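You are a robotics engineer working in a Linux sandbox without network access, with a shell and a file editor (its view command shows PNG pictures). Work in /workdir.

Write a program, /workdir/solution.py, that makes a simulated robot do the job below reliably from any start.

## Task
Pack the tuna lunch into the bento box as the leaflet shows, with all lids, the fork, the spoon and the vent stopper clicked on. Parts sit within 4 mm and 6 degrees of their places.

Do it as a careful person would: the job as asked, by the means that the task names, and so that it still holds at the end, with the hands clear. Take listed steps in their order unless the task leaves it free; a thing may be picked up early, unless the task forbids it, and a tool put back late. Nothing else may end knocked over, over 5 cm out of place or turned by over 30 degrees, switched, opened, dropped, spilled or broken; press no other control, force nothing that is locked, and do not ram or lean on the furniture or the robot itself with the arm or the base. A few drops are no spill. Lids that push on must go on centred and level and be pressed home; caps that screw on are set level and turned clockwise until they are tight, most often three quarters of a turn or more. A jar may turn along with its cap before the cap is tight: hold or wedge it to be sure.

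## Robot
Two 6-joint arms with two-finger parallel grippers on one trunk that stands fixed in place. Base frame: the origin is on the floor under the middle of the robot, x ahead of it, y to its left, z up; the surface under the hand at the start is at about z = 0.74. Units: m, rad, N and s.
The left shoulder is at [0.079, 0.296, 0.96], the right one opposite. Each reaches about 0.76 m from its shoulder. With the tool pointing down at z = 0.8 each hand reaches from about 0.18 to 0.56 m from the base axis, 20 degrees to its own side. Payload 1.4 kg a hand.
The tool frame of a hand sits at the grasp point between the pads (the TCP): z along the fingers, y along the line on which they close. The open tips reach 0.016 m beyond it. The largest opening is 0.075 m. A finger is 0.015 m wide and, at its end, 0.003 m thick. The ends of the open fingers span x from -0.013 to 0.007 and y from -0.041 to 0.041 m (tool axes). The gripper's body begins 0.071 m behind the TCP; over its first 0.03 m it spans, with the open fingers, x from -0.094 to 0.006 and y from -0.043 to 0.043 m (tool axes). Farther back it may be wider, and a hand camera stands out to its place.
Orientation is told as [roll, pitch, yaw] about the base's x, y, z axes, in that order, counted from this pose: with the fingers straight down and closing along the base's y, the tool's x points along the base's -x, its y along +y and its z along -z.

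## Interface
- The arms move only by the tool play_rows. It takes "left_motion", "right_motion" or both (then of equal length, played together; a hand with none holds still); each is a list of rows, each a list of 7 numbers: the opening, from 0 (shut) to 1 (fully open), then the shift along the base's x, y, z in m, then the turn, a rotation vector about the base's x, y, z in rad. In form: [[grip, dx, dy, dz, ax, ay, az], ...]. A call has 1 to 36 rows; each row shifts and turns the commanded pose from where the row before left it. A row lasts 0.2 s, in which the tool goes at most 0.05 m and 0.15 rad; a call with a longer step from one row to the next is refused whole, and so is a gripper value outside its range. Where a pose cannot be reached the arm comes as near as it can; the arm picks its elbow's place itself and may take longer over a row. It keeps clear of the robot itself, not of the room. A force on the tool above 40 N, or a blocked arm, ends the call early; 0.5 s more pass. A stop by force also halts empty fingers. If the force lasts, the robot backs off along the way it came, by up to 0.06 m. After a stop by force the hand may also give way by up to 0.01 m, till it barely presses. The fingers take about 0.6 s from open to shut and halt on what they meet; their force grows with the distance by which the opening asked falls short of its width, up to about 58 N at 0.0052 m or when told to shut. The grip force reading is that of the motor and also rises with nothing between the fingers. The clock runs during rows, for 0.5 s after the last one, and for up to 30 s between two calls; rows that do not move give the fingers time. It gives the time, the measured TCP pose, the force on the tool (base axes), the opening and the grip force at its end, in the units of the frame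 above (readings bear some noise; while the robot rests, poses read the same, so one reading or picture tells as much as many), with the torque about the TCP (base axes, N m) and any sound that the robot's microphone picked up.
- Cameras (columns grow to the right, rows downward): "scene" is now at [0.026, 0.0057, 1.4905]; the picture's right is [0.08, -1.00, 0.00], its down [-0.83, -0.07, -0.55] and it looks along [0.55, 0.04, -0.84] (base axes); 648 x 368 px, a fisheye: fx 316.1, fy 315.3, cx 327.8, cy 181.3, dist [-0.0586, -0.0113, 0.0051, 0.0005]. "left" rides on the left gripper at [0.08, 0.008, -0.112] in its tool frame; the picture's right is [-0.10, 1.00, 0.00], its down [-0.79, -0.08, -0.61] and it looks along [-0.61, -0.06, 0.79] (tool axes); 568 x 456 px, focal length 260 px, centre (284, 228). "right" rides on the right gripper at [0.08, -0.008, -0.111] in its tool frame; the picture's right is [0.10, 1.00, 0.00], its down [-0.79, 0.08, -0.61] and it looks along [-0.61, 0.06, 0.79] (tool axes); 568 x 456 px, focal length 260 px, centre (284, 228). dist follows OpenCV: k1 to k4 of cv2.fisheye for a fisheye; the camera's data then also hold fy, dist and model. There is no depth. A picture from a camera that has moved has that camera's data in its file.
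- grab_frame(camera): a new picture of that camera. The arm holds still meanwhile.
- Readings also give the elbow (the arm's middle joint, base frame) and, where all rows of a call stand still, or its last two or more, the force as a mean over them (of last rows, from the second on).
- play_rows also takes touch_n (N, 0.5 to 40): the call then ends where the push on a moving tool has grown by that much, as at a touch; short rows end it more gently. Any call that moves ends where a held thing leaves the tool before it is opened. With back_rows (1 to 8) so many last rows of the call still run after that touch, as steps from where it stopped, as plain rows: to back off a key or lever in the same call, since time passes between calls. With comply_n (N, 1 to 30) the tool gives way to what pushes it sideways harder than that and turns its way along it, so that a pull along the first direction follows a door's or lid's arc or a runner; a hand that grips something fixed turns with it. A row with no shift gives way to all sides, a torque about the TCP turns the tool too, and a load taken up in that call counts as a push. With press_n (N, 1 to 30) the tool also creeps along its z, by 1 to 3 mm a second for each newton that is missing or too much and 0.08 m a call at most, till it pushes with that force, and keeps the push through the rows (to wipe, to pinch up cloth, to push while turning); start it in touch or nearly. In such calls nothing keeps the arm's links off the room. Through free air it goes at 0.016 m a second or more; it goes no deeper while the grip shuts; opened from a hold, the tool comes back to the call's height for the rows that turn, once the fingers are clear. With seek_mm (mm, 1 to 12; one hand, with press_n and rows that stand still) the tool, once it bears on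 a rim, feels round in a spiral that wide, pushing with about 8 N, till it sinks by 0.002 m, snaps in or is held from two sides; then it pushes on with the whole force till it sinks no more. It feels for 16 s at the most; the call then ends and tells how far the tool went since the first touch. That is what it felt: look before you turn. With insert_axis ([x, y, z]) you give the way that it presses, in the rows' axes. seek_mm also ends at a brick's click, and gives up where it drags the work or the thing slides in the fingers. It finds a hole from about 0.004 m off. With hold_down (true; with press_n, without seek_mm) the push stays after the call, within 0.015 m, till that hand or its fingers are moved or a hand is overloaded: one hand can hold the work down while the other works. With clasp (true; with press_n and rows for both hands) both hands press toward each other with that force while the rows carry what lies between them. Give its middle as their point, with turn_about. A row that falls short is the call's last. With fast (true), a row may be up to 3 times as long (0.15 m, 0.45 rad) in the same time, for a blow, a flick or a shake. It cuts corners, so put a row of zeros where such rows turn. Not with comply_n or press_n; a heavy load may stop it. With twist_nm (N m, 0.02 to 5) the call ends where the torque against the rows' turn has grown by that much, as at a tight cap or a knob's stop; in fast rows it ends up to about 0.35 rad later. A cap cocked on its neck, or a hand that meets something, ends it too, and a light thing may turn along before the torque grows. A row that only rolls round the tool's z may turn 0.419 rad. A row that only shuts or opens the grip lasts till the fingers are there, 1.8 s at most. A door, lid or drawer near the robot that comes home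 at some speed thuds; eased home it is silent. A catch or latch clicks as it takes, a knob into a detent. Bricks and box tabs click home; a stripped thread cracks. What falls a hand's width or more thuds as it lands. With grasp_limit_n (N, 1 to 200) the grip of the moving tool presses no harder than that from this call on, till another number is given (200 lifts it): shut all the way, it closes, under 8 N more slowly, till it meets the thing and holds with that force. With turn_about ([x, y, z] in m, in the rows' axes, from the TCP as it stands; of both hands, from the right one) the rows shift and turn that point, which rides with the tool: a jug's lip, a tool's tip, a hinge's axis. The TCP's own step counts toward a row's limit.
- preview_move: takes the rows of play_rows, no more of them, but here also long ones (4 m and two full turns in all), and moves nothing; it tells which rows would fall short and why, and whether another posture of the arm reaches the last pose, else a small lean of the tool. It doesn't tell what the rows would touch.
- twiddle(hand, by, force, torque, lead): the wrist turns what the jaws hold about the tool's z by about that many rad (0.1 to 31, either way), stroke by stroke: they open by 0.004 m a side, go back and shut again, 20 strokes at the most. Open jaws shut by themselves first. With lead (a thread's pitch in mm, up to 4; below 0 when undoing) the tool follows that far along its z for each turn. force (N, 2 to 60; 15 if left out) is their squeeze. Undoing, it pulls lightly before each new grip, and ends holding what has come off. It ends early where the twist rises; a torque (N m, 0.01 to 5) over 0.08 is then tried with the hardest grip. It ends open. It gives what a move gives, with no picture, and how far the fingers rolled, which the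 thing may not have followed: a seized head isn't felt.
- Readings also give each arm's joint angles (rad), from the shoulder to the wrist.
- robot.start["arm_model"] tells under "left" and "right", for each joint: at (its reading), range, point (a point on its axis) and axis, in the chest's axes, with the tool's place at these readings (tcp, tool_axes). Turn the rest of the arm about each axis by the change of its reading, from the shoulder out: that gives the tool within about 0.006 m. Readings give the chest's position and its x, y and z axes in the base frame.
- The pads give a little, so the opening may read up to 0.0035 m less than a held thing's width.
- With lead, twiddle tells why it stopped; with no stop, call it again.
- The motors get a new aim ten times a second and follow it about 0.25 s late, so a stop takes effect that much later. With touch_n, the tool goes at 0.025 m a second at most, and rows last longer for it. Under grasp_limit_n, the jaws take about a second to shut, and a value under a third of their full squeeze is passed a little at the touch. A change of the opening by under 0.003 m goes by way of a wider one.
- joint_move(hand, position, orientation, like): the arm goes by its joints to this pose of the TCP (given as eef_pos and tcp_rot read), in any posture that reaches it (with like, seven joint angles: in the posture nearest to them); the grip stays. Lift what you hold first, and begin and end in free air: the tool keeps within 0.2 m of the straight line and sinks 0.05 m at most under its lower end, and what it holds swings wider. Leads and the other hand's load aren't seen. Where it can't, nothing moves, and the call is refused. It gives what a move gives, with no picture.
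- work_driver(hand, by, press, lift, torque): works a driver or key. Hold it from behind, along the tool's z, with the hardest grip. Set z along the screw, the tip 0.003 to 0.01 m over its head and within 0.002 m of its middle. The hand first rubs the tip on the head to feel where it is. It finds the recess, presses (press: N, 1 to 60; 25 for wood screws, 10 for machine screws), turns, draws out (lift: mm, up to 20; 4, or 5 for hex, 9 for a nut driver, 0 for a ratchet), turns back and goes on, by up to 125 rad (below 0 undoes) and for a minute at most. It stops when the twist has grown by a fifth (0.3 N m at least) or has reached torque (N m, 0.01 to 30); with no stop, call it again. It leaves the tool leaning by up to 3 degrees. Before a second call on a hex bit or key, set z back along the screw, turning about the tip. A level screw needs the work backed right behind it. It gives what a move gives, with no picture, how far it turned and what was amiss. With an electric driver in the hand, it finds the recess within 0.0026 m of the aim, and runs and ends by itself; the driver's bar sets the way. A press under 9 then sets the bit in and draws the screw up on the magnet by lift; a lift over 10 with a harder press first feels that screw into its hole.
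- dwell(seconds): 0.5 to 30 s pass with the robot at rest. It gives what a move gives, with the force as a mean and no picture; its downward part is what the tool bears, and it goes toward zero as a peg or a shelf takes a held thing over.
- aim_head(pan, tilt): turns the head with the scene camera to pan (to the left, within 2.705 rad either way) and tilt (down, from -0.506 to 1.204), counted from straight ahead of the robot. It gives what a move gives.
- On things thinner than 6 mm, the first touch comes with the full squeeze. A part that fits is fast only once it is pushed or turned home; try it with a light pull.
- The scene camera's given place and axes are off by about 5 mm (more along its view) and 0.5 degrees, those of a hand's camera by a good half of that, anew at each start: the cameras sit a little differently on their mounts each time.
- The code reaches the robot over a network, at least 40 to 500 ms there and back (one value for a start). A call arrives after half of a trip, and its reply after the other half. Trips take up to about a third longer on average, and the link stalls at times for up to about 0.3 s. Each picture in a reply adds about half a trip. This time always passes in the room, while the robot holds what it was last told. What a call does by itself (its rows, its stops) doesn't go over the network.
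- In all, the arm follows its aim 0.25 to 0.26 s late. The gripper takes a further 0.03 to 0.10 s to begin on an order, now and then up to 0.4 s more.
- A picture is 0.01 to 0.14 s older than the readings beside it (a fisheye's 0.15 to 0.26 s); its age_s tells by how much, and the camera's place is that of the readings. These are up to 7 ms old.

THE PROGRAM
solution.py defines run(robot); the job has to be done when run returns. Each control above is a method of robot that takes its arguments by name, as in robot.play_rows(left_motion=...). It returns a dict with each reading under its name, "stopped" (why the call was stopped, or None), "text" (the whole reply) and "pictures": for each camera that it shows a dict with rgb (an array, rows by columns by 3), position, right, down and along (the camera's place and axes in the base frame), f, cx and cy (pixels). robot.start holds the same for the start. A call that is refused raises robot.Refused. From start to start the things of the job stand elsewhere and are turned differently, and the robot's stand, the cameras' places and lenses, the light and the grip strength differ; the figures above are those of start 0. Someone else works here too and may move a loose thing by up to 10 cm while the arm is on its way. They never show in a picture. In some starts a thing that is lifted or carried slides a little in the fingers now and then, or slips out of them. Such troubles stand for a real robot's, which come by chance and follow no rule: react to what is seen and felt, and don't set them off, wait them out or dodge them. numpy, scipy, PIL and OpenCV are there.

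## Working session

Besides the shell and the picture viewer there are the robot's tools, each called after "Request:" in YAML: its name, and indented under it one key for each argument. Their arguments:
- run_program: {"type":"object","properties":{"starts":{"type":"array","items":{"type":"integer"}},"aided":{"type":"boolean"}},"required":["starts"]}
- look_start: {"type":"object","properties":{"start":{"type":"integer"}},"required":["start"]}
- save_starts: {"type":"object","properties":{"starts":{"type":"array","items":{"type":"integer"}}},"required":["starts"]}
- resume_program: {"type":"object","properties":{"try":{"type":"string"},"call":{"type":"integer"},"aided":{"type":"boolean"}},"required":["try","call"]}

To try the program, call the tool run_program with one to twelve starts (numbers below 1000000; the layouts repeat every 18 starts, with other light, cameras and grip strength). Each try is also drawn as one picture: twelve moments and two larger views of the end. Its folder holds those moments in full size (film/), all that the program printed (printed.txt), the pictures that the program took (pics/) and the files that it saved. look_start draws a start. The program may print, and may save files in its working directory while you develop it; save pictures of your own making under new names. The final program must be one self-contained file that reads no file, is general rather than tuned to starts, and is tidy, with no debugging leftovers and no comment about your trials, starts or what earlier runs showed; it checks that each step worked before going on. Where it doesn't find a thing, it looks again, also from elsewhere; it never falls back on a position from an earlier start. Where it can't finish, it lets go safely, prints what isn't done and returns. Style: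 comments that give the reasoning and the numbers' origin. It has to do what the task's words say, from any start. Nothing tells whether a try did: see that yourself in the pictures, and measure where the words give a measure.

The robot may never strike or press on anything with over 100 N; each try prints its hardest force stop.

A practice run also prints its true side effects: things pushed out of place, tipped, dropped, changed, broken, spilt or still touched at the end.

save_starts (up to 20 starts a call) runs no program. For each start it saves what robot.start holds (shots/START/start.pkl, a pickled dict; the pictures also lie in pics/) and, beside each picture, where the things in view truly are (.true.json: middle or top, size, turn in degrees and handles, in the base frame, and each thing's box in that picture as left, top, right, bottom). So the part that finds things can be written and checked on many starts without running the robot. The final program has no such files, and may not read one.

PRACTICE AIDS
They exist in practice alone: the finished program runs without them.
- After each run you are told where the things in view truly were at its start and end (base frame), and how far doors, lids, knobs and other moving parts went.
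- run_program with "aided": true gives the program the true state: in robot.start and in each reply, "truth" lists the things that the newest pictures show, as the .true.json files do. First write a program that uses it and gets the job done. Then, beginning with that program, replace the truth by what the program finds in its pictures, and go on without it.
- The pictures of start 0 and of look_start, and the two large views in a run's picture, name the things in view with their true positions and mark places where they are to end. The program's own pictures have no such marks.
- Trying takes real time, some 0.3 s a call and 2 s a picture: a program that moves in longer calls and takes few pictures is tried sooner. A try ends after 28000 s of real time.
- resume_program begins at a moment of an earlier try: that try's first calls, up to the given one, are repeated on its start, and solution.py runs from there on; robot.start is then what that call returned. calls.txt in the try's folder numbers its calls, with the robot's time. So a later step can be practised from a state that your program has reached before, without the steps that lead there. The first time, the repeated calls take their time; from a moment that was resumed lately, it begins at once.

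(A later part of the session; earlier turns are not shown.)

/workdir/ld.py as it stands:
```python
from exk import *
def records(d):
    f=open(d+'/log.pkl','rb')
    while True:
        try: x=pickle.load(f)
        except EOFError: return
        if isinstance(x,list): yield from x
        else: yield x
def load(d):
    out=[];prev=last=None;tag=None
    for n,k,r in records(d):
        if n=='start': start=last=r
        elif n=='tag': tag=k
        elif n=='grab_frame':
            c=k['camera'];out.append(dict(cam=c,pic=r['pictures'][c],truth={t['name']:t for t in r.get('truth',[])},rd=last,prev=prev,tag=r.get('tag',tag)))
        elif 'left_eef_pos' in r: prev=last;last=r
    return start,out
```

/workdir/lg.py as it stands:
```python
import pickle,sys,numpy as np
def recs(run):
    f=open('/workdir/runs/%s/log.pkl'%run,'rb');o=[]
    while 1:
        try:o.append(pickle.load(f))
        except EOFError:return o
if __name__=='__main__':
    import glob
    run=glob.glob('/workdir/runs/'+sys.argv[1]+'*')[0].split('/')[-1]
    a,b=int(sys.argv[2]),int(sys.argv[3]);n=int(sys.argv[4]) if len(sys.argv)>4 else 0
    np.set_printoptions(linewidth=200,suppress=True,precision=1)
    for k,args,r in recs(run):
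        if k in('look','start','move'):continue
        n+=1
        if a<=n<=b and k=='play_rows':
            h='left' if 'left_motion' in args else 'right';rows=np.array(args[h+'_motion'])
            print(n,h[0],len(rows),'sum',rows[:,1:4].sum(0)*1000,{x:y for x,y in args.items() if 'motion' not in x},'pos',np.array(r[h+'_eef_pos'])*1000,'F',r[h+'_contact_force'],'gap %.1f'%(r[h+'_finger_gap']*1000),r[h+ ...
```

```bash
cd /workdir && cat src/i_eyes.py
```

```text
# ---------------------------------------------------------------- keeping track of the parts

# Parts that look alike from afar, and those whose two ends differ only in details.
LOOKALIKES = {a: b for pair in [("spoon", "fork"), *[(p, p + " lid") for p in POTS]] for a, b in (pair, pair[::-1])}
TWO_ENDED = ("box", "lid", "long divider", "spoon", "fork")
# The plainest things are sought first and then blanked out, so that the harder ones can't be mistaken for them.
SEARCH_ORDER = ["box", "lid", "ice pack", "tub lid", "crackers", *[p + " lid" for p in POTS], *POTS,
                "spoon", "fork", "long divider", "tub", "short divider", "stopper"]


def leeway(name, shift, tilt, yaw):
    """A covariance in the part's own axes. A round part's turn about its axis can't be seen, so it is held."""
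    return spread(shift, [tilt, tilt, 1e-3 if turns_of(name) == ROUND else yaw])


class Eyes:
    """Finds parts from afar by their silhouettes, and measures them closely by their edges."""

    GOOD = 0.3  # share of a shape's edges that a right fit finds: 0.4 to 0.75; wrong ones stay near 0.2

    def __init__(self, robot, belief, arms):
        self.robot, self.belief, self.arms, self.ground = robot, belief, arms, Ground()
        self.tints = {camera: colour_cast(picture) for camera, picture in robot.start["pictures"].items()}
        self.sure, self.wrong = set(), collections.defaultdict(list)
        for hand in HANDS:
            # The fingers in the first picture show how the camera sits on its mount.
            belief.shape[hand] = finger_shape(round(arms[hand].gap / MM, 1))
            fit = Fit(View(robot.start["pictures"][hand], self.tints[hand]), belief.shape[hand],
                      *belief.covariance((hand, "camera"), hand))
            if fit.score > self.GOOD:
                belief.observe((hand, "camera"), hand, fit.T, fit.information * 0.1)

    def picture(self, camera):
        view = View(self.robot.grab_frame(camera=camera)["pictures"][camera], self.tints[camera])
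        if camera == "scene":
            self.belief.head = view.given
        else:
            self.belief.note_reading(camera, view.given @ inv(self.belief.mount[camera]))
            self.belief.note_posture(camera)
        return view

    def search(self, camera):
        """Take a picture and seek all parts whose place isn't known."""
        view, belief = self.picture(camera), self.belief
        search = Search(view, belief.pose((camera, "camera")))
        self.ground.update(view, search.camera)
        for name in belief.parent:
            search.erase(SHAPES[name], belief.pose(name))
        for name in SEARCH_ORDER:
            if name not in belief.parent:
                score, T = search.find(name, stances(name)[:1], self.wrong[name])
                trace("search", camera, name, score, T)
                if score > 0.25:
                    search.erase(SHAPES[name], T)
                    self._start(name, T)

    def _start(self, name, T):
        if name == "box":  # it stands flat on the table, which is what levels the whole estimate
            self.belief.put(name, SHAPES[name], flat(*T[:2, 3], TABLE, yaw_of(T)), leeway(name, [0.008, 0.008, 5e-4], 0.002, 0.04))
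        elif name in DIVIDERS:
            self.belief.put(name, SHAPES[name], T, spread([0.01, 0.01, 0.005], [0.05, 0.02, 0.05]))
        else:  # it may lie on a board's edge, leaning by 20 degrees or so
            tilt = 0.04 if name in ("lid", "spoon", "fork") else 0.17
            self.belief.put(name, SHAPES[name], T, leeway(name, [0.01, 0.01, 0.006], tilt, 0.1))

    def lose(self, name, wrong=False):
        if wrong:
            self.wrong[name].append(self.belief.pose(name)[:3, 3])
        self.belief.forget(name)
        self.sure.discard(name)

    def look(self, hand, *wanted):
        """Take a picture with a hand's camera and measure what it shows. True if all wanted parts are seen."""
        view, belief, seen = self.picture(hand), self.belief, set()
        camera = inv(belief.pose((hand, "camera")))
        spare = []
        for name in set(belief.parent) - {"box", *wanted}:
            points = apply(camera @ belief.pose(name), SHAPES[name].corners)
            if name not in self.sure and view.holds(view.project(points)).all() and norm(points.mean(0)) < 0.3:
                spare.append((norm(points.mean(0)), name))
        names = ["box"] * ("box" not in wanted and "box" in self.sure and "lid" not in wanted)
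        for name in [*names, *wanted, *[name for _, name in sorted(spare)[:3]]]:
            if name in belief.parent:
                if self._track(view, hand, name, name in wanted) if name in self.sure else self._identify(view, hand, name):
                    seen.add(name)
        self.ground.update(view, belief.pose((hand, "camera")))
        trace_look(self, view, hand, wanted, seen)
        return seen >= set(wanted)

    def _hiders(self, hand, *without):
        """The fingers and all other parts, in the frame of a hand's camera."""
        belief = self.belief
        camera = inv(belief.pose((hand, "camera")))
        return [(SHAPES[n], camera @ belief.pose(n)) for n in belief.parent if n not in without] + [
            (finger_shape(round(self.arms[hand].gap / MM)), camera @ belief.pose(hand))]

    def _take(self, hand, name, fit):
        # Neighbouring edge points share their errors, and the model itself is good to 0.3 mm only.
        error = np.linalg.inv(fit.information * 0.15 + np.eye(6) * 1e-3) + spread(0.3 * MM, 0.002)
        if turns_of(name) == ROUND:
            error[3:, 3:] += np.outer(fit.T[:3, 2], fit.T[:3, 2]) * 10
        self.belief.observe((hand, "camera"), name, fit.T, np.linalg.inv(error))

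    def _track(self, view, hand, name, wanted):
        """Measure a part that is known already. If it has shifted, blame the part and not the arm."""
        belief, hiders = self.belief, self._hiders(hand, name)
        T, covariance = belief.covariance((hand, "camera"), name)
        fit = Fit(view, SHAPES[name], T, covariance + spread(0.5 * MM, 0.002), hiders)
        trace("track", name, fit.score, fit.length, getattr(fit, "surprise", 0))
        if fit.length < (0.01 if wanted else 0.15):
            return False
        if fit.score < self.GOOD + 0.08 or fit.surprise > 3.5:
            held = belief.parent[name] in HANDS
            slack = (leeway(name, 0.005, 0.12, 0.06) if held else
                     leeway(name, [0.006, 0.006, 0], 0, 0.05) if name == "box" else leeway(name, 0.005, 0.05, 0.1))
            axes = np.kron(np.eye(2), T[:3, :3])
            other = Fit(view, SHAPES[name], T, covariance + axes @ slack @ axes.T, hiders)
            trace("again", name, other.score, other.length)
            if other.score > max(fit.score + 0.06 * (fit.surprise < 3.5) - 0.02, self.GOOD):
                belief.loosen(name, slack)
                fit = other
        if fit.score > self.GOOD:
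            self._take(hand, name, fit)
        return fit.score > self.GOOD

    def _identify(self, view, hand, name):
        """First close look at a part: which of two lookalikes is it, which way up and which way round?"""
        belief, twin = self.belief, LOOKALIKES.get(name)
        camera, guess = belief.pose((hand, "camera")), belief.pose(name)
        search, hiders = Search(view, camera), self._hiders(hand, name)
        covariance = belief.covariance((hand, "camera"), name)[1]
        place = apply(guess, SHAPES[name].middle * [0, 0, 1])
        level = max(apply(guess, SHAPES[name].corners)[:, 2].min(), TABLE)

        def tried(kind, ways):
            guesses = [flat(*place[:2], level, yaw) @ way for way, yaw in ways]
            if SHAPES[kind].radius < 0.07:
                guesses = [T for _, T in sorted((search.match(SHAPES[kind], T, 22) for T in guesses), key=lambda t: -t[0])[:3]]
            return [(kind, T, Fit(view, SHAPES[kind], inv(camera) @ T, covariance, hiders)) for T in guesses]

        yaws = [yaw_of(guess) + k * np.pi for k in range(1 + (name in TWO_ENDED))]
        options = [o for kind in (name, twin) if kind and kind not in self.sure for o in tried(kind, [(stance(kind), y) for y in yaws])]
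        for way in stances(name)[1:]:
            if name == "stopper" or max(o[2].score for o in options) < 0.45:
                options += tried(name, [(way, k * np.pi / 6) for k in range(12 if abs(way[2, 2]) < 0.5 else 1)])
        kind, T, fit = max(options, key=lambda o: o[2].score)
        trace("identify", name, [(o[0][-4:], round(o[1][2, 2]), round(o[2].score, 3), round(o[2].length, 2)) for o in options])
        if fit.score < self.GOOD:
            return False
        if kind != name:
            if kind in belief.parent:
                self._start(name, belief.pose(kind))
            else:
                self.lose(name)
        self._start(kind, T)
        self._take(hand, kind, fit)
        self.sure.add(kind)
        self.rest_on_ground(kind)
        return kind == name

    def rest_on_ground(self, name):
        """A part that seems to stand about level on the table or a board does so exactly."""
        T = self.belief.pose(name)
        level = TABLE + 0.01 * (T[2, 3] > TABLE + 0.005)
        if name not in ("box", "spoon", "fork", *DIVIDERS) and tilt_of(T) < 3.5 * DEG:
            known = abs(T[2, 3] - level) < 0.003 and abs(self.ground.height(T[:3, 3]) - level) < 0.005
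            self.belief.observe(None, name, flat(*T[:2, 3], level, yaw_of(T)), np.diag([0, 0, known / 1e-3, 100, 100, 0]) ** 2)
```

```bash
cd /workdir && cat src/j_job.py
```

```text
# ---------------------------------------------------------------- the job

class Job:
    def __init__(self, robot):
        self.robot, self.belief = robot, Belief(robot.start)
        self.arms = {hand: Arm(robot, self.belief, hand) for hand in HANDS}
        self.eyes = Eyes(robot, self.belief, self.arms)
        self.done, self.shunned = [], []

    # -------------------------------------------------------- getting about

    def floor(self, arm):
        """The height above which a hand and its load pass over everything."""
        belief = self.belief
        tops = [apply(belief.pose(n), SHAPES[n].corners)[:, 2].max() for n in belief.parent if n != arm.held]
        return max(tops + [TABLE + 0.062]) + 0.025

    def park(self, arm):
        if not arm.parked:
            arm.travel(Arm.PARKED[arm.hand], self.floor(arm), None if arm.held else 0.05)
            arm.parked = True

    def go(self, arm, T, opening=None):
        """Travel to a pose; the other arm makes way first, unless it is holding out a part."""
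        for other in self.arms.values():
            if other is not arm and not other.held:
                self.park(other)
        arm.travel(T, self.floor(arm), opening)

    def viewpoint(self, hand, point, distance, like, turn_by=0.0):
        """A reachable pose from which the hand's camera sees a point, turned about as the pose `like`."""
        mount = self.belief.mount[hand]
        ahead = apply(mount, unit(np.array([0, -0.3, 1])) * distance)  # clear of the fingers in the picture
        tools = np.array([hand_pose(point, yaw * DEG, lean * DEG) @ flat(*-ahead * scale)
                          for yaw in range(0, 360, 10) for lean in range(-20, 61, 10) for scale in (1, 1.2, 1.5)])
        farther = np.tile([0, 0.5, 1.2], len(tools) // 3)
        tools[:, 2, 3] += np.maximum(self.floor(self.arms[hand]) + 0.01 - tools[:, 2, 3], 0)
        hull = gripper(WIDEST).hull @ tools[:, :3, :3].transpose(0, 2, 1) + tools[:, None, :3, 3]
        angle = np.arccos(np.clip((np.einsum("nij,ij->n", tools[:, :3, :3], like[:3, :3]) - 1) / 2, -1, 1))
        room = self.belief.reach(hand, tools)[1]
        cost = np.abs(angle - turn_by) + farther + np.exp(-room / 0.1) + 0.8 * (1 + tools[:, 2, 2])
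        cost[(room < 0.06) | (robot_clearance(hull).min(1) < 0.025)] = np.inf
        return tools[np.argmin(cost)] if np.isfinite(cost.min()) else None

    def inspect(self, hand, name, like, turn_by=0.0):
        shape = SHAPES[name]
        T = self.viewpoint(hand, apply(self.belief.pose(name), shape.middle), 0.19 + 0.5 * shape.radius, like, turn_by)
        if T is None:
            return False
        self.go(self.arms[hand], T, WIDEST)
        return self.eyes.look(hand, name)

    def survey(self):
        for arm in self.arms.values():
            self.park(arm)
        self.eyes.search("scene")

    def locate(self, name):
        """Make sure that there is a guess of where a part lies: from the head, then from the hands."""
        if name not in self.belief.parent:
            self.survey()
        spots = [(x, y) for y in (0.45, 0.25, 0.62, 0.05, -0.15, -0.35) for x in (0.55, 0.3)]
        for x, y in spots if name in ("stopper", "lid", "spoon", "fork", *DIVIDERS) else spots[::-1]:
            if name not in self.belief.parent:
                hand = "left" if y > 0 else "right"
                T = self.viewpoint(hand, np.array([x, y, TABLE]), 0.3, hand_pose((0, 0, 0)))
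                if T is not None:
                    self.go(self.arms[hand], T, WIDEST)
                    self.eyes.search(hand)
        if name not in self.belief.parent:
            self.eyes.wrong[name].clear()
            raise Trouble("it is nowhere to be seen")

    def calibrate(self):
        """Each hand looks at the box from several sides. That tells the box's place and the arms' errors."""
        self.robot.aim_head(pan=0.0, tilt=1.05)
        self.locate("box")
        for hand in HANDS:
            arm = self.arms[hand]
            toward = self.belief.pose("box")[:2, 3] - arm.kinematics.foot[:2]
            for yaw in (0.0, -1.1, 1.1):
                seen = self.inspect(hand, "box", hand_pose((0, 0, 0), np.arctan2(toward[1], toward[0]) + yaw))
                trace("calibrate", hand, seen)
        if "box" not in self.eyes.sure:
            raise Trouble("the box can't be made out")

    # -------------------------------------------------------- one part

    def route(self, name):
        route = Route(self.belief, self.eyes.ground, name, self.shunned)
        legs = route.find()
        trace("route", name, route.cost, legs and [(l.hand, l.kind, round(np.arccos(-l.grasp[2, 2]) / DEG), (l.pose @ l.grasp)[:3, 3], round(l.opening * 1000), l.short) for l in legs])
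        return legs

    def fetch(self, name):
        """Find a part, look at it closely and pick it up."""
        belief, eyes = self.belief, self.eyes
        self.locate(name)
        if name not in eyes.sure:
            legs = self.route(name)
            hand = legs[0].hand if legs else "left" if belief.pose(name)[1, 3] > 0 else "right"
            like = legs[0].pose @ legs[0].grasp if legs else hand_pose((0, 0, 0))
            if not self.inspect(hand, name, like, 1.0 * (name in DIVIDERS)):
                if name in belief.parent and not self.inspect(hand, name, like, 0.6):
                    if name in belief.parent:
                        eyes.lose(name, wrong=True)
                if name not in eyes.sure:
                    raise Trouble("it isn't where it seemed to be")
        for _ in range(3):
            legs = self.route(name)
            if not legs:
                eyes.sure.discard(name)
                raise Trouble("no way was found to take it to its place")
            leg, planned = legs[0], belief.pose(name)
            arm, grasp = self.arms[leg.hand], inv(planned) @ leg.pose @ leg.grasp
            self.go(arm, self.before_grasp(name, planned @ grasp), leg.opening)
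            if not eyes.look(leg.hand, name):
                eyes.lose(name)
                raise Trouble("it has gone from its place")
            if norm(difference(belief.pose(name), planned) * [1, 1, 1, 0.05, 0.05, 0.05]) < 0.005:
                break
        tool = belief.pose(name) @ grasp
        self.shunned.append((leg.hand, tool, 0.7))
        way, depth = self.way_in(name, tool)
        arm.creep(tool, depth + np.array([0.009, 0.004]), way)
        # Only 7 mm at first: fingers that land on the part then press it with a few newtons at most.
        for left in sorted({max(depth - 0.007, 0), 0}, reverse=True):
            if arm.feel(shifted(tool, way * left), way) > 0.0045:
                arm.glide(shifted(tool, way * (depth + 0.015)))
                raise Trouble("the fingers met something")
        trace("at grasp", difference(arm.tool(), tool) * [1e3, 1e3, 1e3, 57, 57, 57])
        self.take(arm, name)
        self.shunned.pop()

    def way_in(self, name, tool):
        """The direction along which the fingers slide over a part, and how far they go beyond its top."""
        way, corners = unit(UP - tool[:3, 1] * tool[2, 1]), gripper(WIDEST).corners
        top = (apply(self.belief.pose(name), SHAPES[name].corners) @ way).max()
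        return way, top - (apply(tool, corners[corners[:, 2] >= 0]) @ way).min()

    def before_grasp(self, name, tool):
        way, depth = self.way_in(name, tool)
        return shifted(tool, way * (depth + 0.015))

    def take(self, arm, name):
        """Shut the fingers on a part. It comes to lie flat against them and midway between them."""
        belief, hold = self.belief, HOLDS[name]
        arm.set_fingers(0.0, hold.force)
        trace("gap", name, arm.gap, belief.relative(arm.hand, name)[0])
        if not hold.width * MM - 0.004 < arm.gap < hold.width * MM + 0.003:
            self.eyes.sure.discard(name)
            raise Trouble("the fingers didn't close on it properly")
        T = inv(arm.tool()) @ belief.pose(name)
        across = T[1, :3] * [1, 1, 0]  # the closing line in the part's axes
        if turns_of(name) != ROUND:
            across = np.round(unit(across) * 0.7072)
        across, pad = T[:3, :3] @ unit(across), PAD * 0.5
        T = twist(np.r_[0, 0, 0, unit(np.cross(across, [0, 1, 0])) * np.arccos(min(across[1], 1))], pad) @ T
        T[1, 3] = 0
        axes = np.kron(np.eye(2), T[:3, :3].T)
        belief.put(name, SHAPES[name], T, axes @ spread([0.0012, 0.0004, 0.0012], [0.012, 0.03, 0.012]) @ axes.T, arm.hand)
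        arm.held, arm.held_gap = name, arm.gap

    def let_go(self, arm, opening, parent=None, away=UP):
        name, belief = arm.held, self.belief
        arm.held = None
        if belief.parent[name] == arm.hand:
            belief.attach(name, parent)
            belief.loosen(name, leeway(name, 0.001, 0.02, 0.015))
        arm.set_fingers(opening)
        arm.glide(shifted(arm.tool(), away * 0.04), 0.01)

    def in_hand(self, arm):
        return inv(arm.tool()) @ self.belief.pose(arm.held)

    def put_down(self, arm, leg):
        name = arm.held
        self.go(arm, shifted(leg.pose, UP * 0.015) @ inv(self.in_hand(arm)))
        self.belief.loosen(name, leeway(name, 0.001, 0.02, 0.01))
        self.eyes.look(arm.hand, name)
        tool = leg.pose @ inv(self.in_hand(arm))
        arm.creep(tool, (0.012,))
        for lower in np.arange(0.003, 0.02, 0.005):  # the map may have taken the table for a board
            if arm.feel(shifted(tool, -UP * lower)) > 0.002:
                break
        self.let_go(arm, leg.opening)
        if tilt_of(leg.pose) > 3 * DEG:  # it has settled on its own
            self.eyes.sure.discard(name)
            self.eyes._start(name, flat(*leg.pose[:2, 3], leg.pose[2, 3]) @ stance(name))

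    def hand_over(self, giver, leg, taking):
        name, taker, belief = giver.held, self.arms[taking.hand], self.belief
        self.go(giver, leg.pose @ inv(self.in_hand(giver)))
        back = flat(0, 0, -0.06)
        self.go(taker, belief.pose(name) @ taking.grasp @ back, taking.opening)
        belief.loosen(name, leeway(name, 0.001, 0.02, 0.01))
        self.eyes.look(taker.hand, name)
        tool = belief.pose(name) @ taking.grasp
        taker.creep(tool, (0.05, 0.04, 0.01, 0.0), -tool[:3, 2])
        if taker.error(tool) > 0.005:
            taker.glide(tool @ back)
            raise Trouble("the other hand couldn't get at it")
        self.take(taker, name)
        self.let_go(giver, leg.opening, away=-giver.tool()[:3, 2])
        giver.glide(giver.tool() @ flat(0, 0, -0.03))
        self.park(giver)

    def offset(self, name):
        """Shift and turn of a part from its seat, in the seat's axes."""
        seat = SEATS[name]
        T = inv(self.belief.pose(seat.base) @ seat.pose) @ self.belief.pose(name)
        step = 2 * np.pi / seat.turns
        yaw = yaw_of(T) if seat.turns == ROUND else step * np.round(yaw_of(T) / step)
        return difference(T @ flat(yaw=-yaw), np.eye(4))

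    def seat(self, arm, leg):
        """Bring the held part over its seat, feel it in past each of its guides, and let go."""
        name, belief, eyes = arm.held, self.belief, self.eyes
        seat = SEATS[name]
        at = inv(belief.pose(seat.base)) @ leg.pose

        def tool_at(height=0.0, x=0.0, y=0.0):
            return belief.pose(seat.base) @ at @ flat(x, y, height) @ inv(self.in_hand(arm))

        def aim():
            belief.loosen(name, leeway(name, 0.0007, 0.015, 0.005))
            belief.loosen("box", leeway("box", [0.0007, 0.0007, 0], 0, 0.003))
            seen = eyes.look(arm.hand, seat.base, name)
            trace("aimed", seen, self.offset(name) * SHOW)

        rim = max(TABLE + SHAPES["box"].high[2] - leg.pose[2, 3], seat.entry)
        self.go(arm, tool_at(rim + 0.02))
        aim()
        for entry in (rim, seat.entry) if name in DIVIDERS else (seat.entry,):
            for attempt in range(7):
                if entry == seat.entry or name in DIVIDERS and entry == rim:
                    if self.offset(name)[2] > entry + 0.02:
                        arm.creep(tool_at(entry), (0.012,))
                        aim()
                angle = 2.4 * attempt
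                aside = 0.0007 * np.sqrt(attempt) * np.array([np.cos(angle), np.sin(angle)])
                for above in (0.009, 0.0055, 0.002):
                    if self.offset(name)[2] > entry + above + 0.001:
                        arm.creep(tool_at(entry, *aside), (above,))
                        trace("creep", self.offset(name) * SHOW)
                arm.feel(tool_at(max(entry - 0.005, -0.002), *aside))
                trace("probe", entry * 1000, self.offset(name) * SHOW, arm.force)
                if self.offset(name)[2] < entry - 0.0025 or seat.clicks:
                    break
                arm.glide(tool_at(entry + 0.012))
                aim()
            else:
                raise Trouble("it won't go in")
        while not seat.clicks and self.offset(name)[2] > leg.short + 0.001:
            goal = max(self.offset(name)[2] - 0.015, leg.short - 0.002)
            short = arm.feel(tool_at(goal))
            trace("down", goal * 1000, self.offset(name) * SHOW, arm.force)
            if short > 0.005 or goal < leg.short:
                break
        clicks = arm.clicks
        if seat.clicks and MODE:
            self.push_home(arm, tool_at(max(self.offset(name)[2] - 0.002, 0)), name)
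        self.let_go(arm, leg.opening, seat.base)
        belief.loosen("box", leeway("box", [0.001, 0.001, 0], 0, 0.005))
        belief.loosen(name, leeway(name, [0.001, 0.001, 0.002 + leg.short], 0.02, 0.01))
        eyes.look(arm.hand, seat.base, name)
        trace("seated", name, self.offset(name) * SHOW)
        trace_truth(name)
        if seat.clicks and arm.clicks == clicks:
            self.press(name)

    def push_home(self, arm, tool, name):
        """Push ever harder until a click is heard, and take the push off again."""
        clicks = arm.clicks
        for push in range(4, 37, 4):
            stopped = arm.follow([tool], free=False, push=push, rest=2)
            trace("pushed", push, arm.clicks - clicks, difference(arm.tool(), tool) * SHOW, arm.force)
            if stopped or arm.clicks > clicks:
                break
        arm.follow([arm.tool()], free=False)
        trace("unloaded", difference(arm.tool(), tool) * SHOW, arm.force)

    def press(self, name):
        """Press a part home with the tips of the shut fingers, using the arm and posture that yield least."""
        belief, closed = self.belief, gripper(0.0)
        top = np.array([-0.021 * (name in ("spoon", "fork")), 0, SHAPES[name].high[2]])
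        things = [(SHAPES[n], belief.pose(n)) for n in belief.parent if n != name]
        tools = np.array([hand_pose((0, 0, 0), yaw * DEG, lean * DEG) for yaw in range(0, 360, 15) for lean in range(-10, 51, 10)])
        tools[:, :3, 3] = [-(closed.corners @ T[:3, :3].T)[np.argsort(closed.corners @ T[2, :3])[:4]].mean(0) for T in tools]
        options = []
        for hand, arm in self.arms.items():
            placed = np.array([shifted(T, apply(belief.pose(name), top)) for T in tools])
            for T, relative, q, room in zip(placed, tools, *belief.reach(hand, placed)):
                if room > 0.08 and robot_clearance(apply(T, closed.hull)).min() > 0.01:
                    give = norm(difference(arm.kinematics.chain(q + arm.yielding(q, 25))[0], T)[:3])
                    options.append((give * 10 + np.exp(-room / 0.1) + 0.3 * abs(q[5]), hand, relative, T))
        for cost, hand, relative, T in sorted(options, key=lambda o: o[0]):
            if closed.clearance(shifted(T, -UP * 0.005), things) > 0.003:
                break
        else:
            raise Trouble("no hand can press it")
        arm = self.arms[hand]
        trace("press", name, hand, cost, T)
        self.go(arm, shifted(T, UP * 0.03), 0.03)
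        self.eyes.look(hand, name)
        arm.set_fingers(0.0)
        T = shifted(relative, apply(belief.pose(name), top))
        arm.creep(T, (0.012, 0.007, 0.003))
        arm.feel(shifted(T, -UP * 0.002))
        self.push_home(arm, shifted(T, -UP * 0.002), name)
        arm.glide(shifted(T, UP * 0.02), 0.01)
        arm.opening = 0.05
        arm.glide(shifted(T, UP * 0.04), 0.01)
        belief.loosen("box", leeway("box", [0.001, 0.001, 0], 0, 0.005))
        belief.loosen(name, leeway(name, [0.001, 0.001, 0.004], 0.02, 0.01))
        self.eyes.look(hand, SEATS[name].base, name)
        trace("pressed", name, self.offset(name) * SHOW)
        trace_truth(name)

    def pack(self, name):
        for _ in range(8):
            holder = next((arm for arm in self.arms.values() if arm.held), None)
            if not holder:
                self.fetch(name)
                continue
            legs = self.route(name)
            if not legs:
                raise Trouble("no way was found to go on")
            if legs[0].kind == SEAT:
                return self.seat(holder, legs[0])
            if legs[0].kind == PUT_DOWN:
                self.put_down(holder, legs[0])
            else:
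                self.hand_over(holder, legs[0], legs[1])
        raise Trouble("it went from hand to hand without getting to its place")

    def run(self):
        if "box" not in self.eyes.sure:
            self.calibrate()
        for name in SEATS:
            if name not in self.done:
                trace_checkpoint(self, name)
                for _ in range(3):
                    try:
                        self.pack(name)
                        break
                    except Trouble as trouble:
                        print(name, trouble)
                        trace("TROUBLE", name, str(trouble))
                        for arm in self.arms.values():
                            if arm.held and arm.gap < arm.held_gap - min(0.004, 0.6 * arm.held_gap):
                                arm.held = None
                                self.eyes.lose(name)
                                self.eyes.look(arm.hand)
                                trace_truth(name)
                        if any(arm.held for arm in self.arms.values()):
                            return
                        for arm in self.arms.values():
                            if arm.opening == 0:
                                arm.set_fingers(0.07)
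                self.done.append(name)
        for arm in self.arms.values():
            self.park(arm)


def run(robot):
    Job(robot).run()
```

```bash
cd /workdir && ls runs | tr '\n' ' '; cat tr.sh; for r in 009_start11 009_start6; do echo == $r; grep -E "=====|probe|down|seated|TROUBLE|truth" runs/$r/trace.txt | cut -c1-135 | head -48; done
```

```text
002_start3 003_start3 004_start13 004_start15 004_start3 005_start15 005_start3 006_start10 006_start4 006_start7 007_start9 008_start3 009_start11 009_start3 009_start4 009_start6 010_start6 011_start6 #!/bin/bash
# tr.sh RUN from to [all]
f=$(ls -d /workdir/runs/$1*|head -1)/trace.txt
if [ "$4" = all ]; then P='^$'; else P='^[0-9]+ (track|identify|again|search|calibrate|look .*\) $)'; fi
awk -v a=${2:-0} -v b=${3:-99999} '!($1+0>0) || ($1>=a && $1<=b)' $f | grep -Ev "$P" | sed -E 's/ +/ /g;s/\[ /[/g;s/ \]/]/g;s/\.0+ / /g;s/\. / /g;s/\.\]/]/g;s/.foot_top_z.: //;s/ age 0//' | cut -c1-${W:-150}
== 009_start11
17 ===== long divider sim 50 real 65 cpu 8
46 probe 59.086 [ 0.7  0.4 55.   0.1 -0.1 -0. ] [-1.6 -4.3  0.1]
49 probe 46.000 [ 0.8 -0.4 42.6  0.3 -0.1 -0.1] [0.2 0.9 0.3]
50 down 27.578 [ 3.3  2.  35.4  0.9 -1.  -0.3] [-0.8 -5.2  2.9]
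53 seated long divider [ 3.3  2.1 35.3  0.9 -1.1 -0.3]
53 truth long divider [  2.5 -29.3  29. ] yaw 178.0 {'tilt': 86, 'foot_top_z': [0.74, 0.797]} age 0 box (0.413 0.187 0.771) 5.000
53 ===== short divider sim 136 real 160 cpu 23
64 TROUBLE short divider the fingers met something
79 probe 59.128 [-0.  -0.5 54.3  0.2  0.  -0.2] [ 0.1 -0.1  1.3]
82 probe 46.000 [-0.5 -0.5 41.9 -0.3  0.1 -0.1] [-0.1 -0.8 -0.1]
83 down 26.939 [-0.1 -0.8 32.6 -0.   0.1  0. ] [ 0.5 -0.7  1.7]
86 seated short divider [ 0.5  4.7 32.8  1.7  0.1 -6.3]
86 truth short divider [24.8 31.  46. ] yaw -97.0 {'tilt': 24, 'foot_top_z': [0.744, 0.829]} age 0 box (0.412 0.187 0.771) 5.000
86 ===== ice pack sim 192 real 214 cpu 25
88 TROUBLE ice pack no way was found to take it to its place
91 TROUBLE ice pack no way was found to take it to its place
93 TROUBLE ice pack no way was found to take it to its place
93 ===== tub sim 237 real 274 cpu 57
95 TROUBLE tub no way was found to take it to its place
97 TROUBLE tub no way was found to take it to its place
99 TROUBLE tub no way was found to take it to its place
99 ===== tub lid sim 265 real 310 cpu 77
116 probe 8.000 [-0.8 -0.7  2.2 -0.3  0.1 -0.2] [ 7.5  4.  -0.7]
124 seated tub lid [-0.3 -0.   0.3  0.1  0.2  0.1]
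124 truth tub lid [   8.7 -278.8   40. ] yaw 85.0 {'tilt': 0, 'foot_top_z': [0.775, 0.785]} age 0 box (0.412 0.187 0.771) 5.000
124 ===== mayonnaise pot sim 307 real 358 cpu 80
139 probe 10.000 [ 3.4  7.1 19.   1.7 -0.7 -0. ] [-1.2 -0.8  7.4]
145 probe 10.000 [ 0.7  2.5 17.6  1.  -0.4 -0. ] [-0.9 -0.1 10.5]
150 probe 10.000 [ 0.9  2.  17.8  0.5 -0.  -0. ] [-1.  -0.3 12.2]
155 probe 10.000 [ 0.7  2.4 17.3  0.4 -0.5 -0. ] [-0.6  0.2 13.5]
160 probe 10.000 [ 2.7  5.4 17.4  1.7 -0.6 -0. ] [-3.2 -1.8 12.8]
165 probe 10.000 [ 3.   5.  17.3  0.8 -0.5 -0. ] [-4.  -3.3 12.8]
170 probe 10.000 [ 2.5  4.4 17.3  1.2 -0.9 -0. ] [ 1.6  4.6 11.3]
172 TROUBLE mayonnaise pot it won't go in
== 009_start6
17 ===== long divider sim 56 real 69 cpu 9
33 probe 59.069 [-0.1  0.1 54.8  0.1 -0.1 -0. ] [-100  300 1000]
36 probe 46.000 [-0.5  0.5 41.   0.1  0.2  0.1] [ 200 2100  800]
37 down 26.031 [ 0.3  0.7 26.2  0.1  0.2  0.1] [-0.4  0.5  0.4]
38 down 11.249 [-0.   0.6  9.9  0.2  0.2  0.1] [-1.1  1.2  0.6]
39 down -2.000 [ 1.8  1.6  0.8  0.3 -0.2  0.1] [-1.4  1.   2.2]
42 seated long divider [ 1.8  0.5  1.3  0.2 -0.6 -0.1]
42 truth long divider [ 0.9 -8.9 30. ] yaw 0.0 {'tilt': 1, 'foot_top_z': [0.744, 0.796]} age 0 box (0.302 0.049 0.771) -69.000
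42 ===== short divider sim 100 real 117 cpu 11
57 probe 59.140 [-1.5  2.2 52.5  0.2  0.4  0.3] [-6.6  5.5 -0.2]
60 probe 46.000 [-0.5 -0.3 41.  -0.1 -0.  -0.1] [-1.3  0.6  2.4]
61 down 26.011 [-0.9  0.4 26.3 -0.2 -0.1 -0.1] [ 0.5 -0.4  0.2]
62 down 11.314 [-0.2  0.7 11.3  0.  -0.1 -0. ] [0.1 0.3 0.3]
63 down -2.000 [-0.1  0.3  1.  -0.1 -0.1 -0.1] [-1.7  1.   3.3]
66 seated short divider [-0.2  0.6  0.9 -0.4 -0.2 -0.4]
66 truth short divider [29.2 37.  30. ] yaw -91.0 {'tilt': 0, 'foot_top_z': [0.744, 0.796]} age 0 box (0.302 0.049 0.771) -69.000
66 ===== ice pack sim 138 real 153 cpu 13
84 probe 22.500 [ 0.3 -0.2 22.  -0.2 -0.2  0.2] [ -7.6 -10.5   1.3]
88 probe 22.500 [-0.2 -0.3 22.7  0.1  0.1 -0.1] [ 6.3 11.1  0.4]
93 probe 22.500 [-2.1  3.  23.7  0.3  0.2  0.2] [2.4 2.3 1.8]
96 probe 22.500 [-1.5  2.4 23.9  0.4  0.2 -0.1] [ 1.5  2.2 -0.2]
102 probe 22.500 [ 1.5  0.9 22.3  0.2  0.2  0.2] [-0.5 -0.1  2.1]
107 probe 22.500 [-2.1  1.1 22.8  0.2  0.1  0.1] [-1.6 -3.7  2.1]
111 probe 22.500 [-0.2 -0.7 21.6  0.3  0.3 -0. ] [1.3 2.2 0.2]
113 TROUBLE ice pack it won't go in
```

```bash
cd /workdir; for r in 009_start4; do echo == $r; grep -E "probe|seated|TROUBLE|pushed|unloaded" runs/$r/trace.txt | sed -E 's/ +/ /g' | cut -c1-110 | head -70; done; python lg.py 009_start6 80 90 | cut -c1-200
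```

```text
== 009_start4
33 probe 59.102 [ 0.1 -0.1 54. 0.2 0.1 -0. ] [ -500 -1000 800]
36 probe 46.000 [ 0.6 0.1 43.1 -0.2 -0.2 -0. ] [-300 1300 800]
43 seated long divider [-1. 0.3 0.7 -0.1 -0. 0. ]
58 probe 59.079 [-0.4 -0.1 54.4 0.1 -0.1 -0.1] [ 0.2 -0.6 0.1]
61 probe 46.000 [ 1.5 0.1 41.8 0.1 -0. 0.1] [-0.1 -0.5 1.6]
67 seated short divider [ 0.7 -0.1 0.1 0.3 -0.2 -0. ]
85 probe 22.500 [-0.2 -0.7 19.4 -0. 0.1 0. ] [-10.5 -11.8 0.3]
89 seated ice pack [ 0.9 0.4 0.2 0. 0. -0.2]
106 probe 6.500 [ 0.8 0.1 2.5 -0. 0. 0.1] [1.1 0.9 0.4]
110 seated tub [-0.1 -0.8 2.2 -0.3 0.2 0.1]
127 probe 8.000 [-0.8 -0.5 2.1 0.2 0.1 0.4] [2.8 3.9 0.6]
130 seated tub lid [-0.7 -1. 2.3 0.3 0.5 0.5]
139 pushed 4 0 [ 1.4 -0.3 -1. -0. -0.2 0.1] [-1.3 1.3 4.2]
140 pushed 8 0 [ 1.2 -0.7 -2. 0. -0.3 -0. ] [ 2.4 -1.5 8. ]
141 pushed 12 0 [ 0.7 -0.9 -2.7 -0. -0.4 -0.1] [-0.3 2.5 10.9]
142 pushed 16 0 [ 0.9 -0.2 -3.2 0.1 -0.3 -0.1] [ 0. -0.1 14.7]
143 pushed 20 1 [ 0.9 0.3 -4.9 0.3 -0.3 -0.1] [ 0.4 -1.4 17.5]
144 unloaded [ 0.8 -0.3 -1.2 0. -0.4 -0. ] [ 0.9 0.4 -0.9]
163 probe 10.000 [-1.8 -0.1 9.6 -0.3 0.3 -0. ] [4.2 3.6 0.8]
168 probe 10.000 [ 0.3 1.1 2.6 -0. 0. -0. ] [ 2.5 3.2 -0.5]
172 seated mayonnaise pot [-0.5 0. 1.8 0.1 0.2 0. ]
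186 probe 10.000 [-0.4 -1. 8. -0.1 0.1 0. ] [-4.6 -8.4 0.9]
192 probe 10.000 [-1.2 -0.2 6. -0.2 0.1 0. ] [300 600 800]
196 seated celery pot [-1.3 -0.3 1.9 -0.5 0.1 -0. ]
215 probe 10.000 [-0.4 0.5 7. 0.3 0.3 -0. ] [-0.4 -0.3 1.2]
219 seated onion pot [-0.5 -0.1 1.6 -0.3 0.2 0. ]
235 probe 8.000 [-2. 0.1 4.5 -0. 0.2 -0. ] [1.6 1.1 1. ]
238 seated mayonnaise pot lid [-1.9 -0.1 4.3 0.1 0.2 -0. ]
247 pushed 4 1 [ 0.6 -0. -3.6 -0.1 -0.3 -0.2] [-0.3 0.1 2.2]
248 unloaded [ 1.1 -0.4 -3.2 -0. -0.2 -0.2] [-1.4 0.4 0.3]
266 probe 8.000 [ 1.7 1.2 1.3 0.2 -0.1 0. ] [1. 1.1 0.7]
269 seated celery pot lid [ 2.1 1. 1.4 0.2 -0. 0. ]
278 pushed 4 1 [ 0.9 -0.3 -0.9 0. -0.1 -0. ] [-0.2 -0.3 2.5]
279 unloaded [ 0.8 -0.4 -0.8 0.3 -0.2 -0.2] [-1.7 0.1 0.5]
298 probe 8.000 [-0.4 0.4 5.6 0.1 -0.1 -0. ] [0.9 0.3 0.7]
301 seated onion pot lid [-0.8 -0.3 3.5 -0.2 -0.2 0. ]
310 pushed 4 0 [-0.7 -0.1 -1.3 0.2 -0. 0. ] [-0.2 0.9 4.1]
311 pushed 8 0 [-0.3 -0.4 -2.3 0.2 -0. 0. ] [-0.8 1.3 6.9]
312 pushed 12 0 [ 0.1 -0.1 -2.8 0.1 -0.1 0. ] [ 0.1 -0.4 10.7]
313 pushed 16 0 [ 0.7 -0.1 -3.2 0.2 -0.2 0. ] [-1.3 0.6 15.4]
314 pushed 20 0 [ 1. -0. -3.5 0.2 -0.2 -0. ] [-1.5 -1.2 17.9]
315 pushed 24 0 [ 1.1 -0.1 -3.9 0.5 -0.1 -0.1] [-0.4 1. 21.8]
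316 pushed 28 0 [ 1.5 0.4 -4.4 0.4 -0.2 -0.2] [-0.2 -0.2 26.3]
317 pushed 32 0 [ 1.5 0.6 -4.7 0.6 -0.2 -0.2] [-2. 0.4 29.2]
318 pushed 36 0 [ 1.7 1. -5.2 0.4 -0.3 -0.2] [-2.2 -0.8 32.8]
319 unloaded [-0.1 1.1 -1.5 0.4 0.2 -0. ] [ 1.5 -1. 4.9]
339 probe 10.000 [ 1. 0.2 5.4 0.1 -0.3 0.2] [-800 100 900]
343 seated crackers [-1. -0.1 2. 0.2 -0.4 0.3]
359 probe 8.000 [-0. 1. 7.2 0.2 0.2 -0. ] [-0.3 0.2 1.7]
362 seated lid [-0.2 0.6 5.2 1.7 0.1 0. ]
370 pushed 4 0 [ 0.4 -0.5 -0.8 -0.1 -0. -0.1] [-0.2 -0.4 4.5]
371 pushed 8 0 [ 0.4 -0.4 -1.2 -0.1 -0.2 -0.1] [ 1.5 -1.5 9.3]
372 pushed 12 0 [ 0.2 -0.8 -1.9 -0. -0.1 -0.1] [ 0.8 -0.4 12. ]
373 pushed 16 0 [ 0.4 -0.1 -3.1 0. 0. -0. ] [-0.4 0.9 14.2]
374 pushed 20 0 [ 0.6 0.2 -3.5 0.2 -0. 0.2] [ 2.1 -0.7 18.8]
375 pushed 24 0 [ 0.3 0.2 -4.1 0.3 -0.1 0.1] [-0.2 0.6 22.3]
376 pushed 28 0 [-1. 1.9 -5.8 0.5 0.2 0. ] [ 1.5 -1.5 26.5]
377 pushed 32 0 [-1. 2.3 -6.6 0.6 0.2 0. ] [ 1. -2. 28.8]
378 pushed 36 0 [ -1.9 2.9 -10. 0.9 0.6 0. ] [ 0.6 -0.7 31.6]
379 unloaded [ 0.2 -0.6 -1.1 -0.2 -0.4 0. ] [1.7 0.2 5.9]
382 TROUBLE spoon no way was found to take it to its place
384 TROUBLE spoon no way was found to take it to its place
386 TROUBLE spoon no way was found to take it to its place
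386 TROUBLE fork no way was found to take it to its place
388 TROUBLE fork no way was found to take it to its place
404 probe 7.500 [ 0.2 1.5 3.5 0.2 0.1 -0. ] [-100 -800 900]
407 seated fork [0.4 0.1 3. 0.1 0.1 0.4]
415 pushed 4 1 [ 0.4 0.7 -3.1 0. -0.1 0. ] [-2.5 1.8 3.3]
416 unloaded [ 0.3 0.5 -2.8 0. -0.1 0. ] [-1.7 1.2 1.5]
429 TROUBLE stopper it slipped out of the fingers
81 r 3 sum [ 0.8 -0.5 -5.4] {} pos [323.8 106.5 793.1] F [-0.1, 1.4, -0.6] gap 54.1 27.9 t 173.3 
82 r 2 sum [ 1.5  0.6 -2.1] {} pos [324.7 106.2 789.9] F [-3.1, -2.3, -0.7] gap 54.1 27.5 t 174.3 
83 r 2 sum [-0.6 -0.8 -4. ] {} pos [324.7 106.2 787.1] F [0.7, 1.4, -0.2] gap 54.1 27.4 t 175.3 
84 r 3 sum [-0.1  0.2 -7.3] {} pos [324.6 105.9 784.3] F [-7.6, -10.5, 1.3] gap 54.1 27.8 t 176.5 
85 r 3 sum [ 0.6  0.7 21.7] {} pos [323.9 105.  791.4] F [1.8, 3.3, -1.4] gap 54.1 28.0 t 177.7 
87 r 3 sum [-0.3  1.3 -6.9] {} pos [324.9 108.  790.5] F [-0.2, -0.3, -0.8] gap 54.1 27.5 t 179.2 
88 r 4 sum [ -2.6  -1.1 -13. ] {} pos [322.8 108.  785.2] F [6.3, 11.1, 0.4] gap 54.1 27.6 t 180.6 
89 r 3 sum [ 0.8  1.7 21.5] {} pos [321.9 105.5 792.6] F [-0.1, 0.5, -1.9] gap 54.1 27.7 t 181.8 
```

```bash
cd /workdir && cat lg.py dev.py looks.py | cut -c1-220; cat t41.py | cut -c1-200
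```

```text
import pickle,sys,numpy as np
def recs(run):
    f=open('/workdir/runs/%s/log.pkl'%run,'rb');o=[]
    while 1:
        try:o.append(pickle.load(f))
        except EOFError:return o
if __name__=='__main__':
    import glob
    run=glob.glob('/workdir/runs/'+sys.argv[1]+'*')[0].split('/')[-1]
    a,b=int(sys.argv[2]),int(sys.argv[3]);n=int(sys.argv[4]) if len(sys.argv)>4 else 0
    np.set_printoptions(linewidth=200,suppress=True,precision=1)
    for k,args,r in recs(run):
        if k in('look','start','move'):continue
        n+=1
        if a<=n<=b and k=='play_rows':
            h='left' if 'left_motion' in args else 'right';rows=np.array(args[h+'_motion'])
            print(n,h[0],len(rows),'sum',rows[:,1:4].sum(0)*1000,{x:y for x,y in args.items() if 'motion' not in x},'pos',np.array(r[h+'_eef_pos'])*1000,'F',r[h+'_contact_force'],'gap %.1f'%(r[h+'_finger_gap']*1000),r[h+
import glob,pickle,time,sys
def source(pat='[a-y]*.py'): return ''.join(open(f).read() for f in sorted(glob.glob('/workdir/src/'+pat)))
exec(compile(source(),'src','exec'))
from ld import records
np.set_printoptions(linewidth=200,suppress=True,precision=2)
def draw(view,items,others=(),scale=2,crop=None):
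    im=cv2.resize(np.clip(view.image,0,255).astype(np.uint8),None,fx=scale,fy=scale,interpolation=cv2.INTER_CUBIC)
    for i,(m,T) in enumerate(items):
        e=visible_edges(view,m,T,[*others,*items[:i],*items[i+1:]])
        for u,c in zip(e['pixel'],e['contrast']): cv2.circle(im,tuple(np.round(((u+.5)*scale-.5)*16).astype(int)),12,(255,0,255) if c else (255,255,0),-1,cv2.LINE_AA,4)
    if crop is not None: crop=[int(max(c,0)*scale) for c in crop];im=im[crop[1]:crop[3],crop[0]:crop[2]]
    return im
def around(view,m,T,others=(),size=300,more=()):
    uv=view.project(apply(T,m.corners));lo,hi=np.maximum(uv.min(0),0),np.minimum(uv.max(0),[view.width,view.height]);c=(lo+hi)/2;w=max((hi-lo).max()/2+8,20)
    sc=int(np.clip(np.ceil(size/2/w),1,8));im=draw(view,[(m,T),*more],others,sc,(*(c-w),*(c+w)))
    if im.size==0: return np.zeros((size,size,3),np.uint8)
    f=size/max(im.shape[:2]);return cv2.resize(im,None,fx=f,fy=f,interpolation=cv2.INTER_AREA)
def label(im,t): im=np.ascontiguousarray(im);cv2.putText(im,str(t),(2,12),0,0.45,(0,0,0),3);cv2.putText(im,str(t),(2,12),0,0.45,(255,255,255),1);return im
def show(ims,out='/workdir/v/a.png',cols=1):
    if not isinstance(ims,list): ims=[ims]
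    h=max(i.shape[0] for i in ims);w=max(i.shape[1] for i in ims);W=np.zeros((h*((len(ims)+cols-1)//cols),w*cols,3),np.uint8)
    for k,i in enumerate(ims): W[k//cols*h:k//cols*h+i.shape[0],k%cols*w:k%cols*w+i.shape[1]]=i
    cv2.imwrite(out,W[...,::-1])
def optimise(mk,par,V,free,its=3,sig=(0.002,0.02),prior=1.0,zero_mean=False):
    """V: [view,T,others,(cov about the guess T0)]"""
    par=dict(par)
    for it in range(its):
        M=mk(par);Ms=[]
        for k in free:
            for d in (0.01,-0.01):
                m=mk({**par,k:par[k]+d})
                if len(m.edges)==len(M.edges): break
            Ms.append((m,d))
        A=np.eye(len(free))/prior**2;b=np.zeros(len(free));sc=[];rs=[]
        for e in V:
            v=e[0];cov=e[3] if len(e)>3 else spread(*sig);F=Fit(v,M,e[1],cov,e[2],tries=6)
            if F.score==0: continue
            T=F.T;S=F.edges;S['point']=edge_points(M,T,S['index'])['point'];S['pixel']=v.project(S['point']);J=edge_jacobian(v,S,apply(T,M.middle))
            x=difference(T@flat(*M.middle),e[1]@flat(*M.middle))
            if len(e)<4: e[1]=T;x*=0
            K=np.stack([((v.project(edge_points(m,T,S['index'])['point'])-S['pixel'])*S['normal']).sum(1)/d for m,d in Ms],1);w=F.w*0.3;r=F.residual
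            H=(J.T*w)@J+np.linalg.inv(cov);C=(J.T*w)@K
            A+=(K.T*w)@K-C.T@np.linalg.solve(H,C);b+=(K.T*w)@r-C.T@np.linalg.solve(H,(J.T*w)@r-np.linalg.solve(cov,x));sc.append(F.score);rs.append(np.sqrt((w*r*r).sum()/w.sum()))
        x=np.linalg.solve(A,b)
        for k,d in zip(free,x): par[k]+=d*1.3
    print('n %d score %.3f rms %.3f'%(len(sc),np.mean(sc),np.mean(rs)),{k:round(float(par[k]),2) for k in free})
    return par
NAME={'bento box':'box','tuna salad tub':'tub','salad tub lid':'tub lid','cracker pack':'crackers','bento lid':'lid','lunch fork':'fork','lunch spoon':'spoon','vent stopper':'stopper'}
def truths(L): return {NAME.get(t['name'],t['name']):t for t in L}
def tpose(t):
    T=flat(*t['centre'][:2],t['centre'][2]-t['size'][2]/2,t['yaw']*DEG)
    return T@flat(0,-.003) if t['name']=='long divider' else T
def trace(*a): pass
SHOW=np.array([1e3,1e3,1e3,57.3,57.3,57.3]);trace_truth=trace_move=trace_reply=trace_look=trace_checkpoint=trace
"""looks.py run pic... : overlay of believed poses"""
from dev import *
d=glob.glob('runs/'+sys.argv[1]+'*')[0];want=[int(a) for a in sys.argv[2:] if a.isdigit()];ims=[];raw='raw' in sys.argv;sc=2 if 'big' in sys.argv else 1
for n,k,r in records(d):
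    if n=='grab_frame': pic=r['pictures'][k['camera']]
    if n=='look' and k['pic'] in want:
        v=View(pic,k['tint']);it=[(SHAPES[m],T) for m,T in k['W'].items() if m in k['wanted']];ot=[(SHAPES[m],T) for m,T in k['W'].items() if m not in k['wanted']]+[(finger_shape(round(k['gap']*1000)),k['tool'])]
        ims.append(label(draw(v,[] if raw else it,ot,sc,(0,0,568,320)),'%d %s'%(k['pic'],k['wanted'])))
show(ims,cols=min(len(ims),3 if sc==1 else 1 if len(ims)<3 else 2))
from dev import *
from lg import recs
import sys
R=recs(sys.argv[1]);a,b=int(sys.argv[2]),int(sys.argv[3]);prev={}
for n,k,r in R:
    if n=='move':
        p=prev.get(k['hand']);prev[k['hand']]=k
        if a<=k['call']<=b and p: print(k['call'],k['hand'][0],'dcmd',(k['cmd']-p['cmd'])/DEG,'dq',(k['got']-p['got'])/DEG,'lag',(k['cmd']-k['got'])/DEG,'' if k['free'] else 'C', np.round(k['got']/DEG
```

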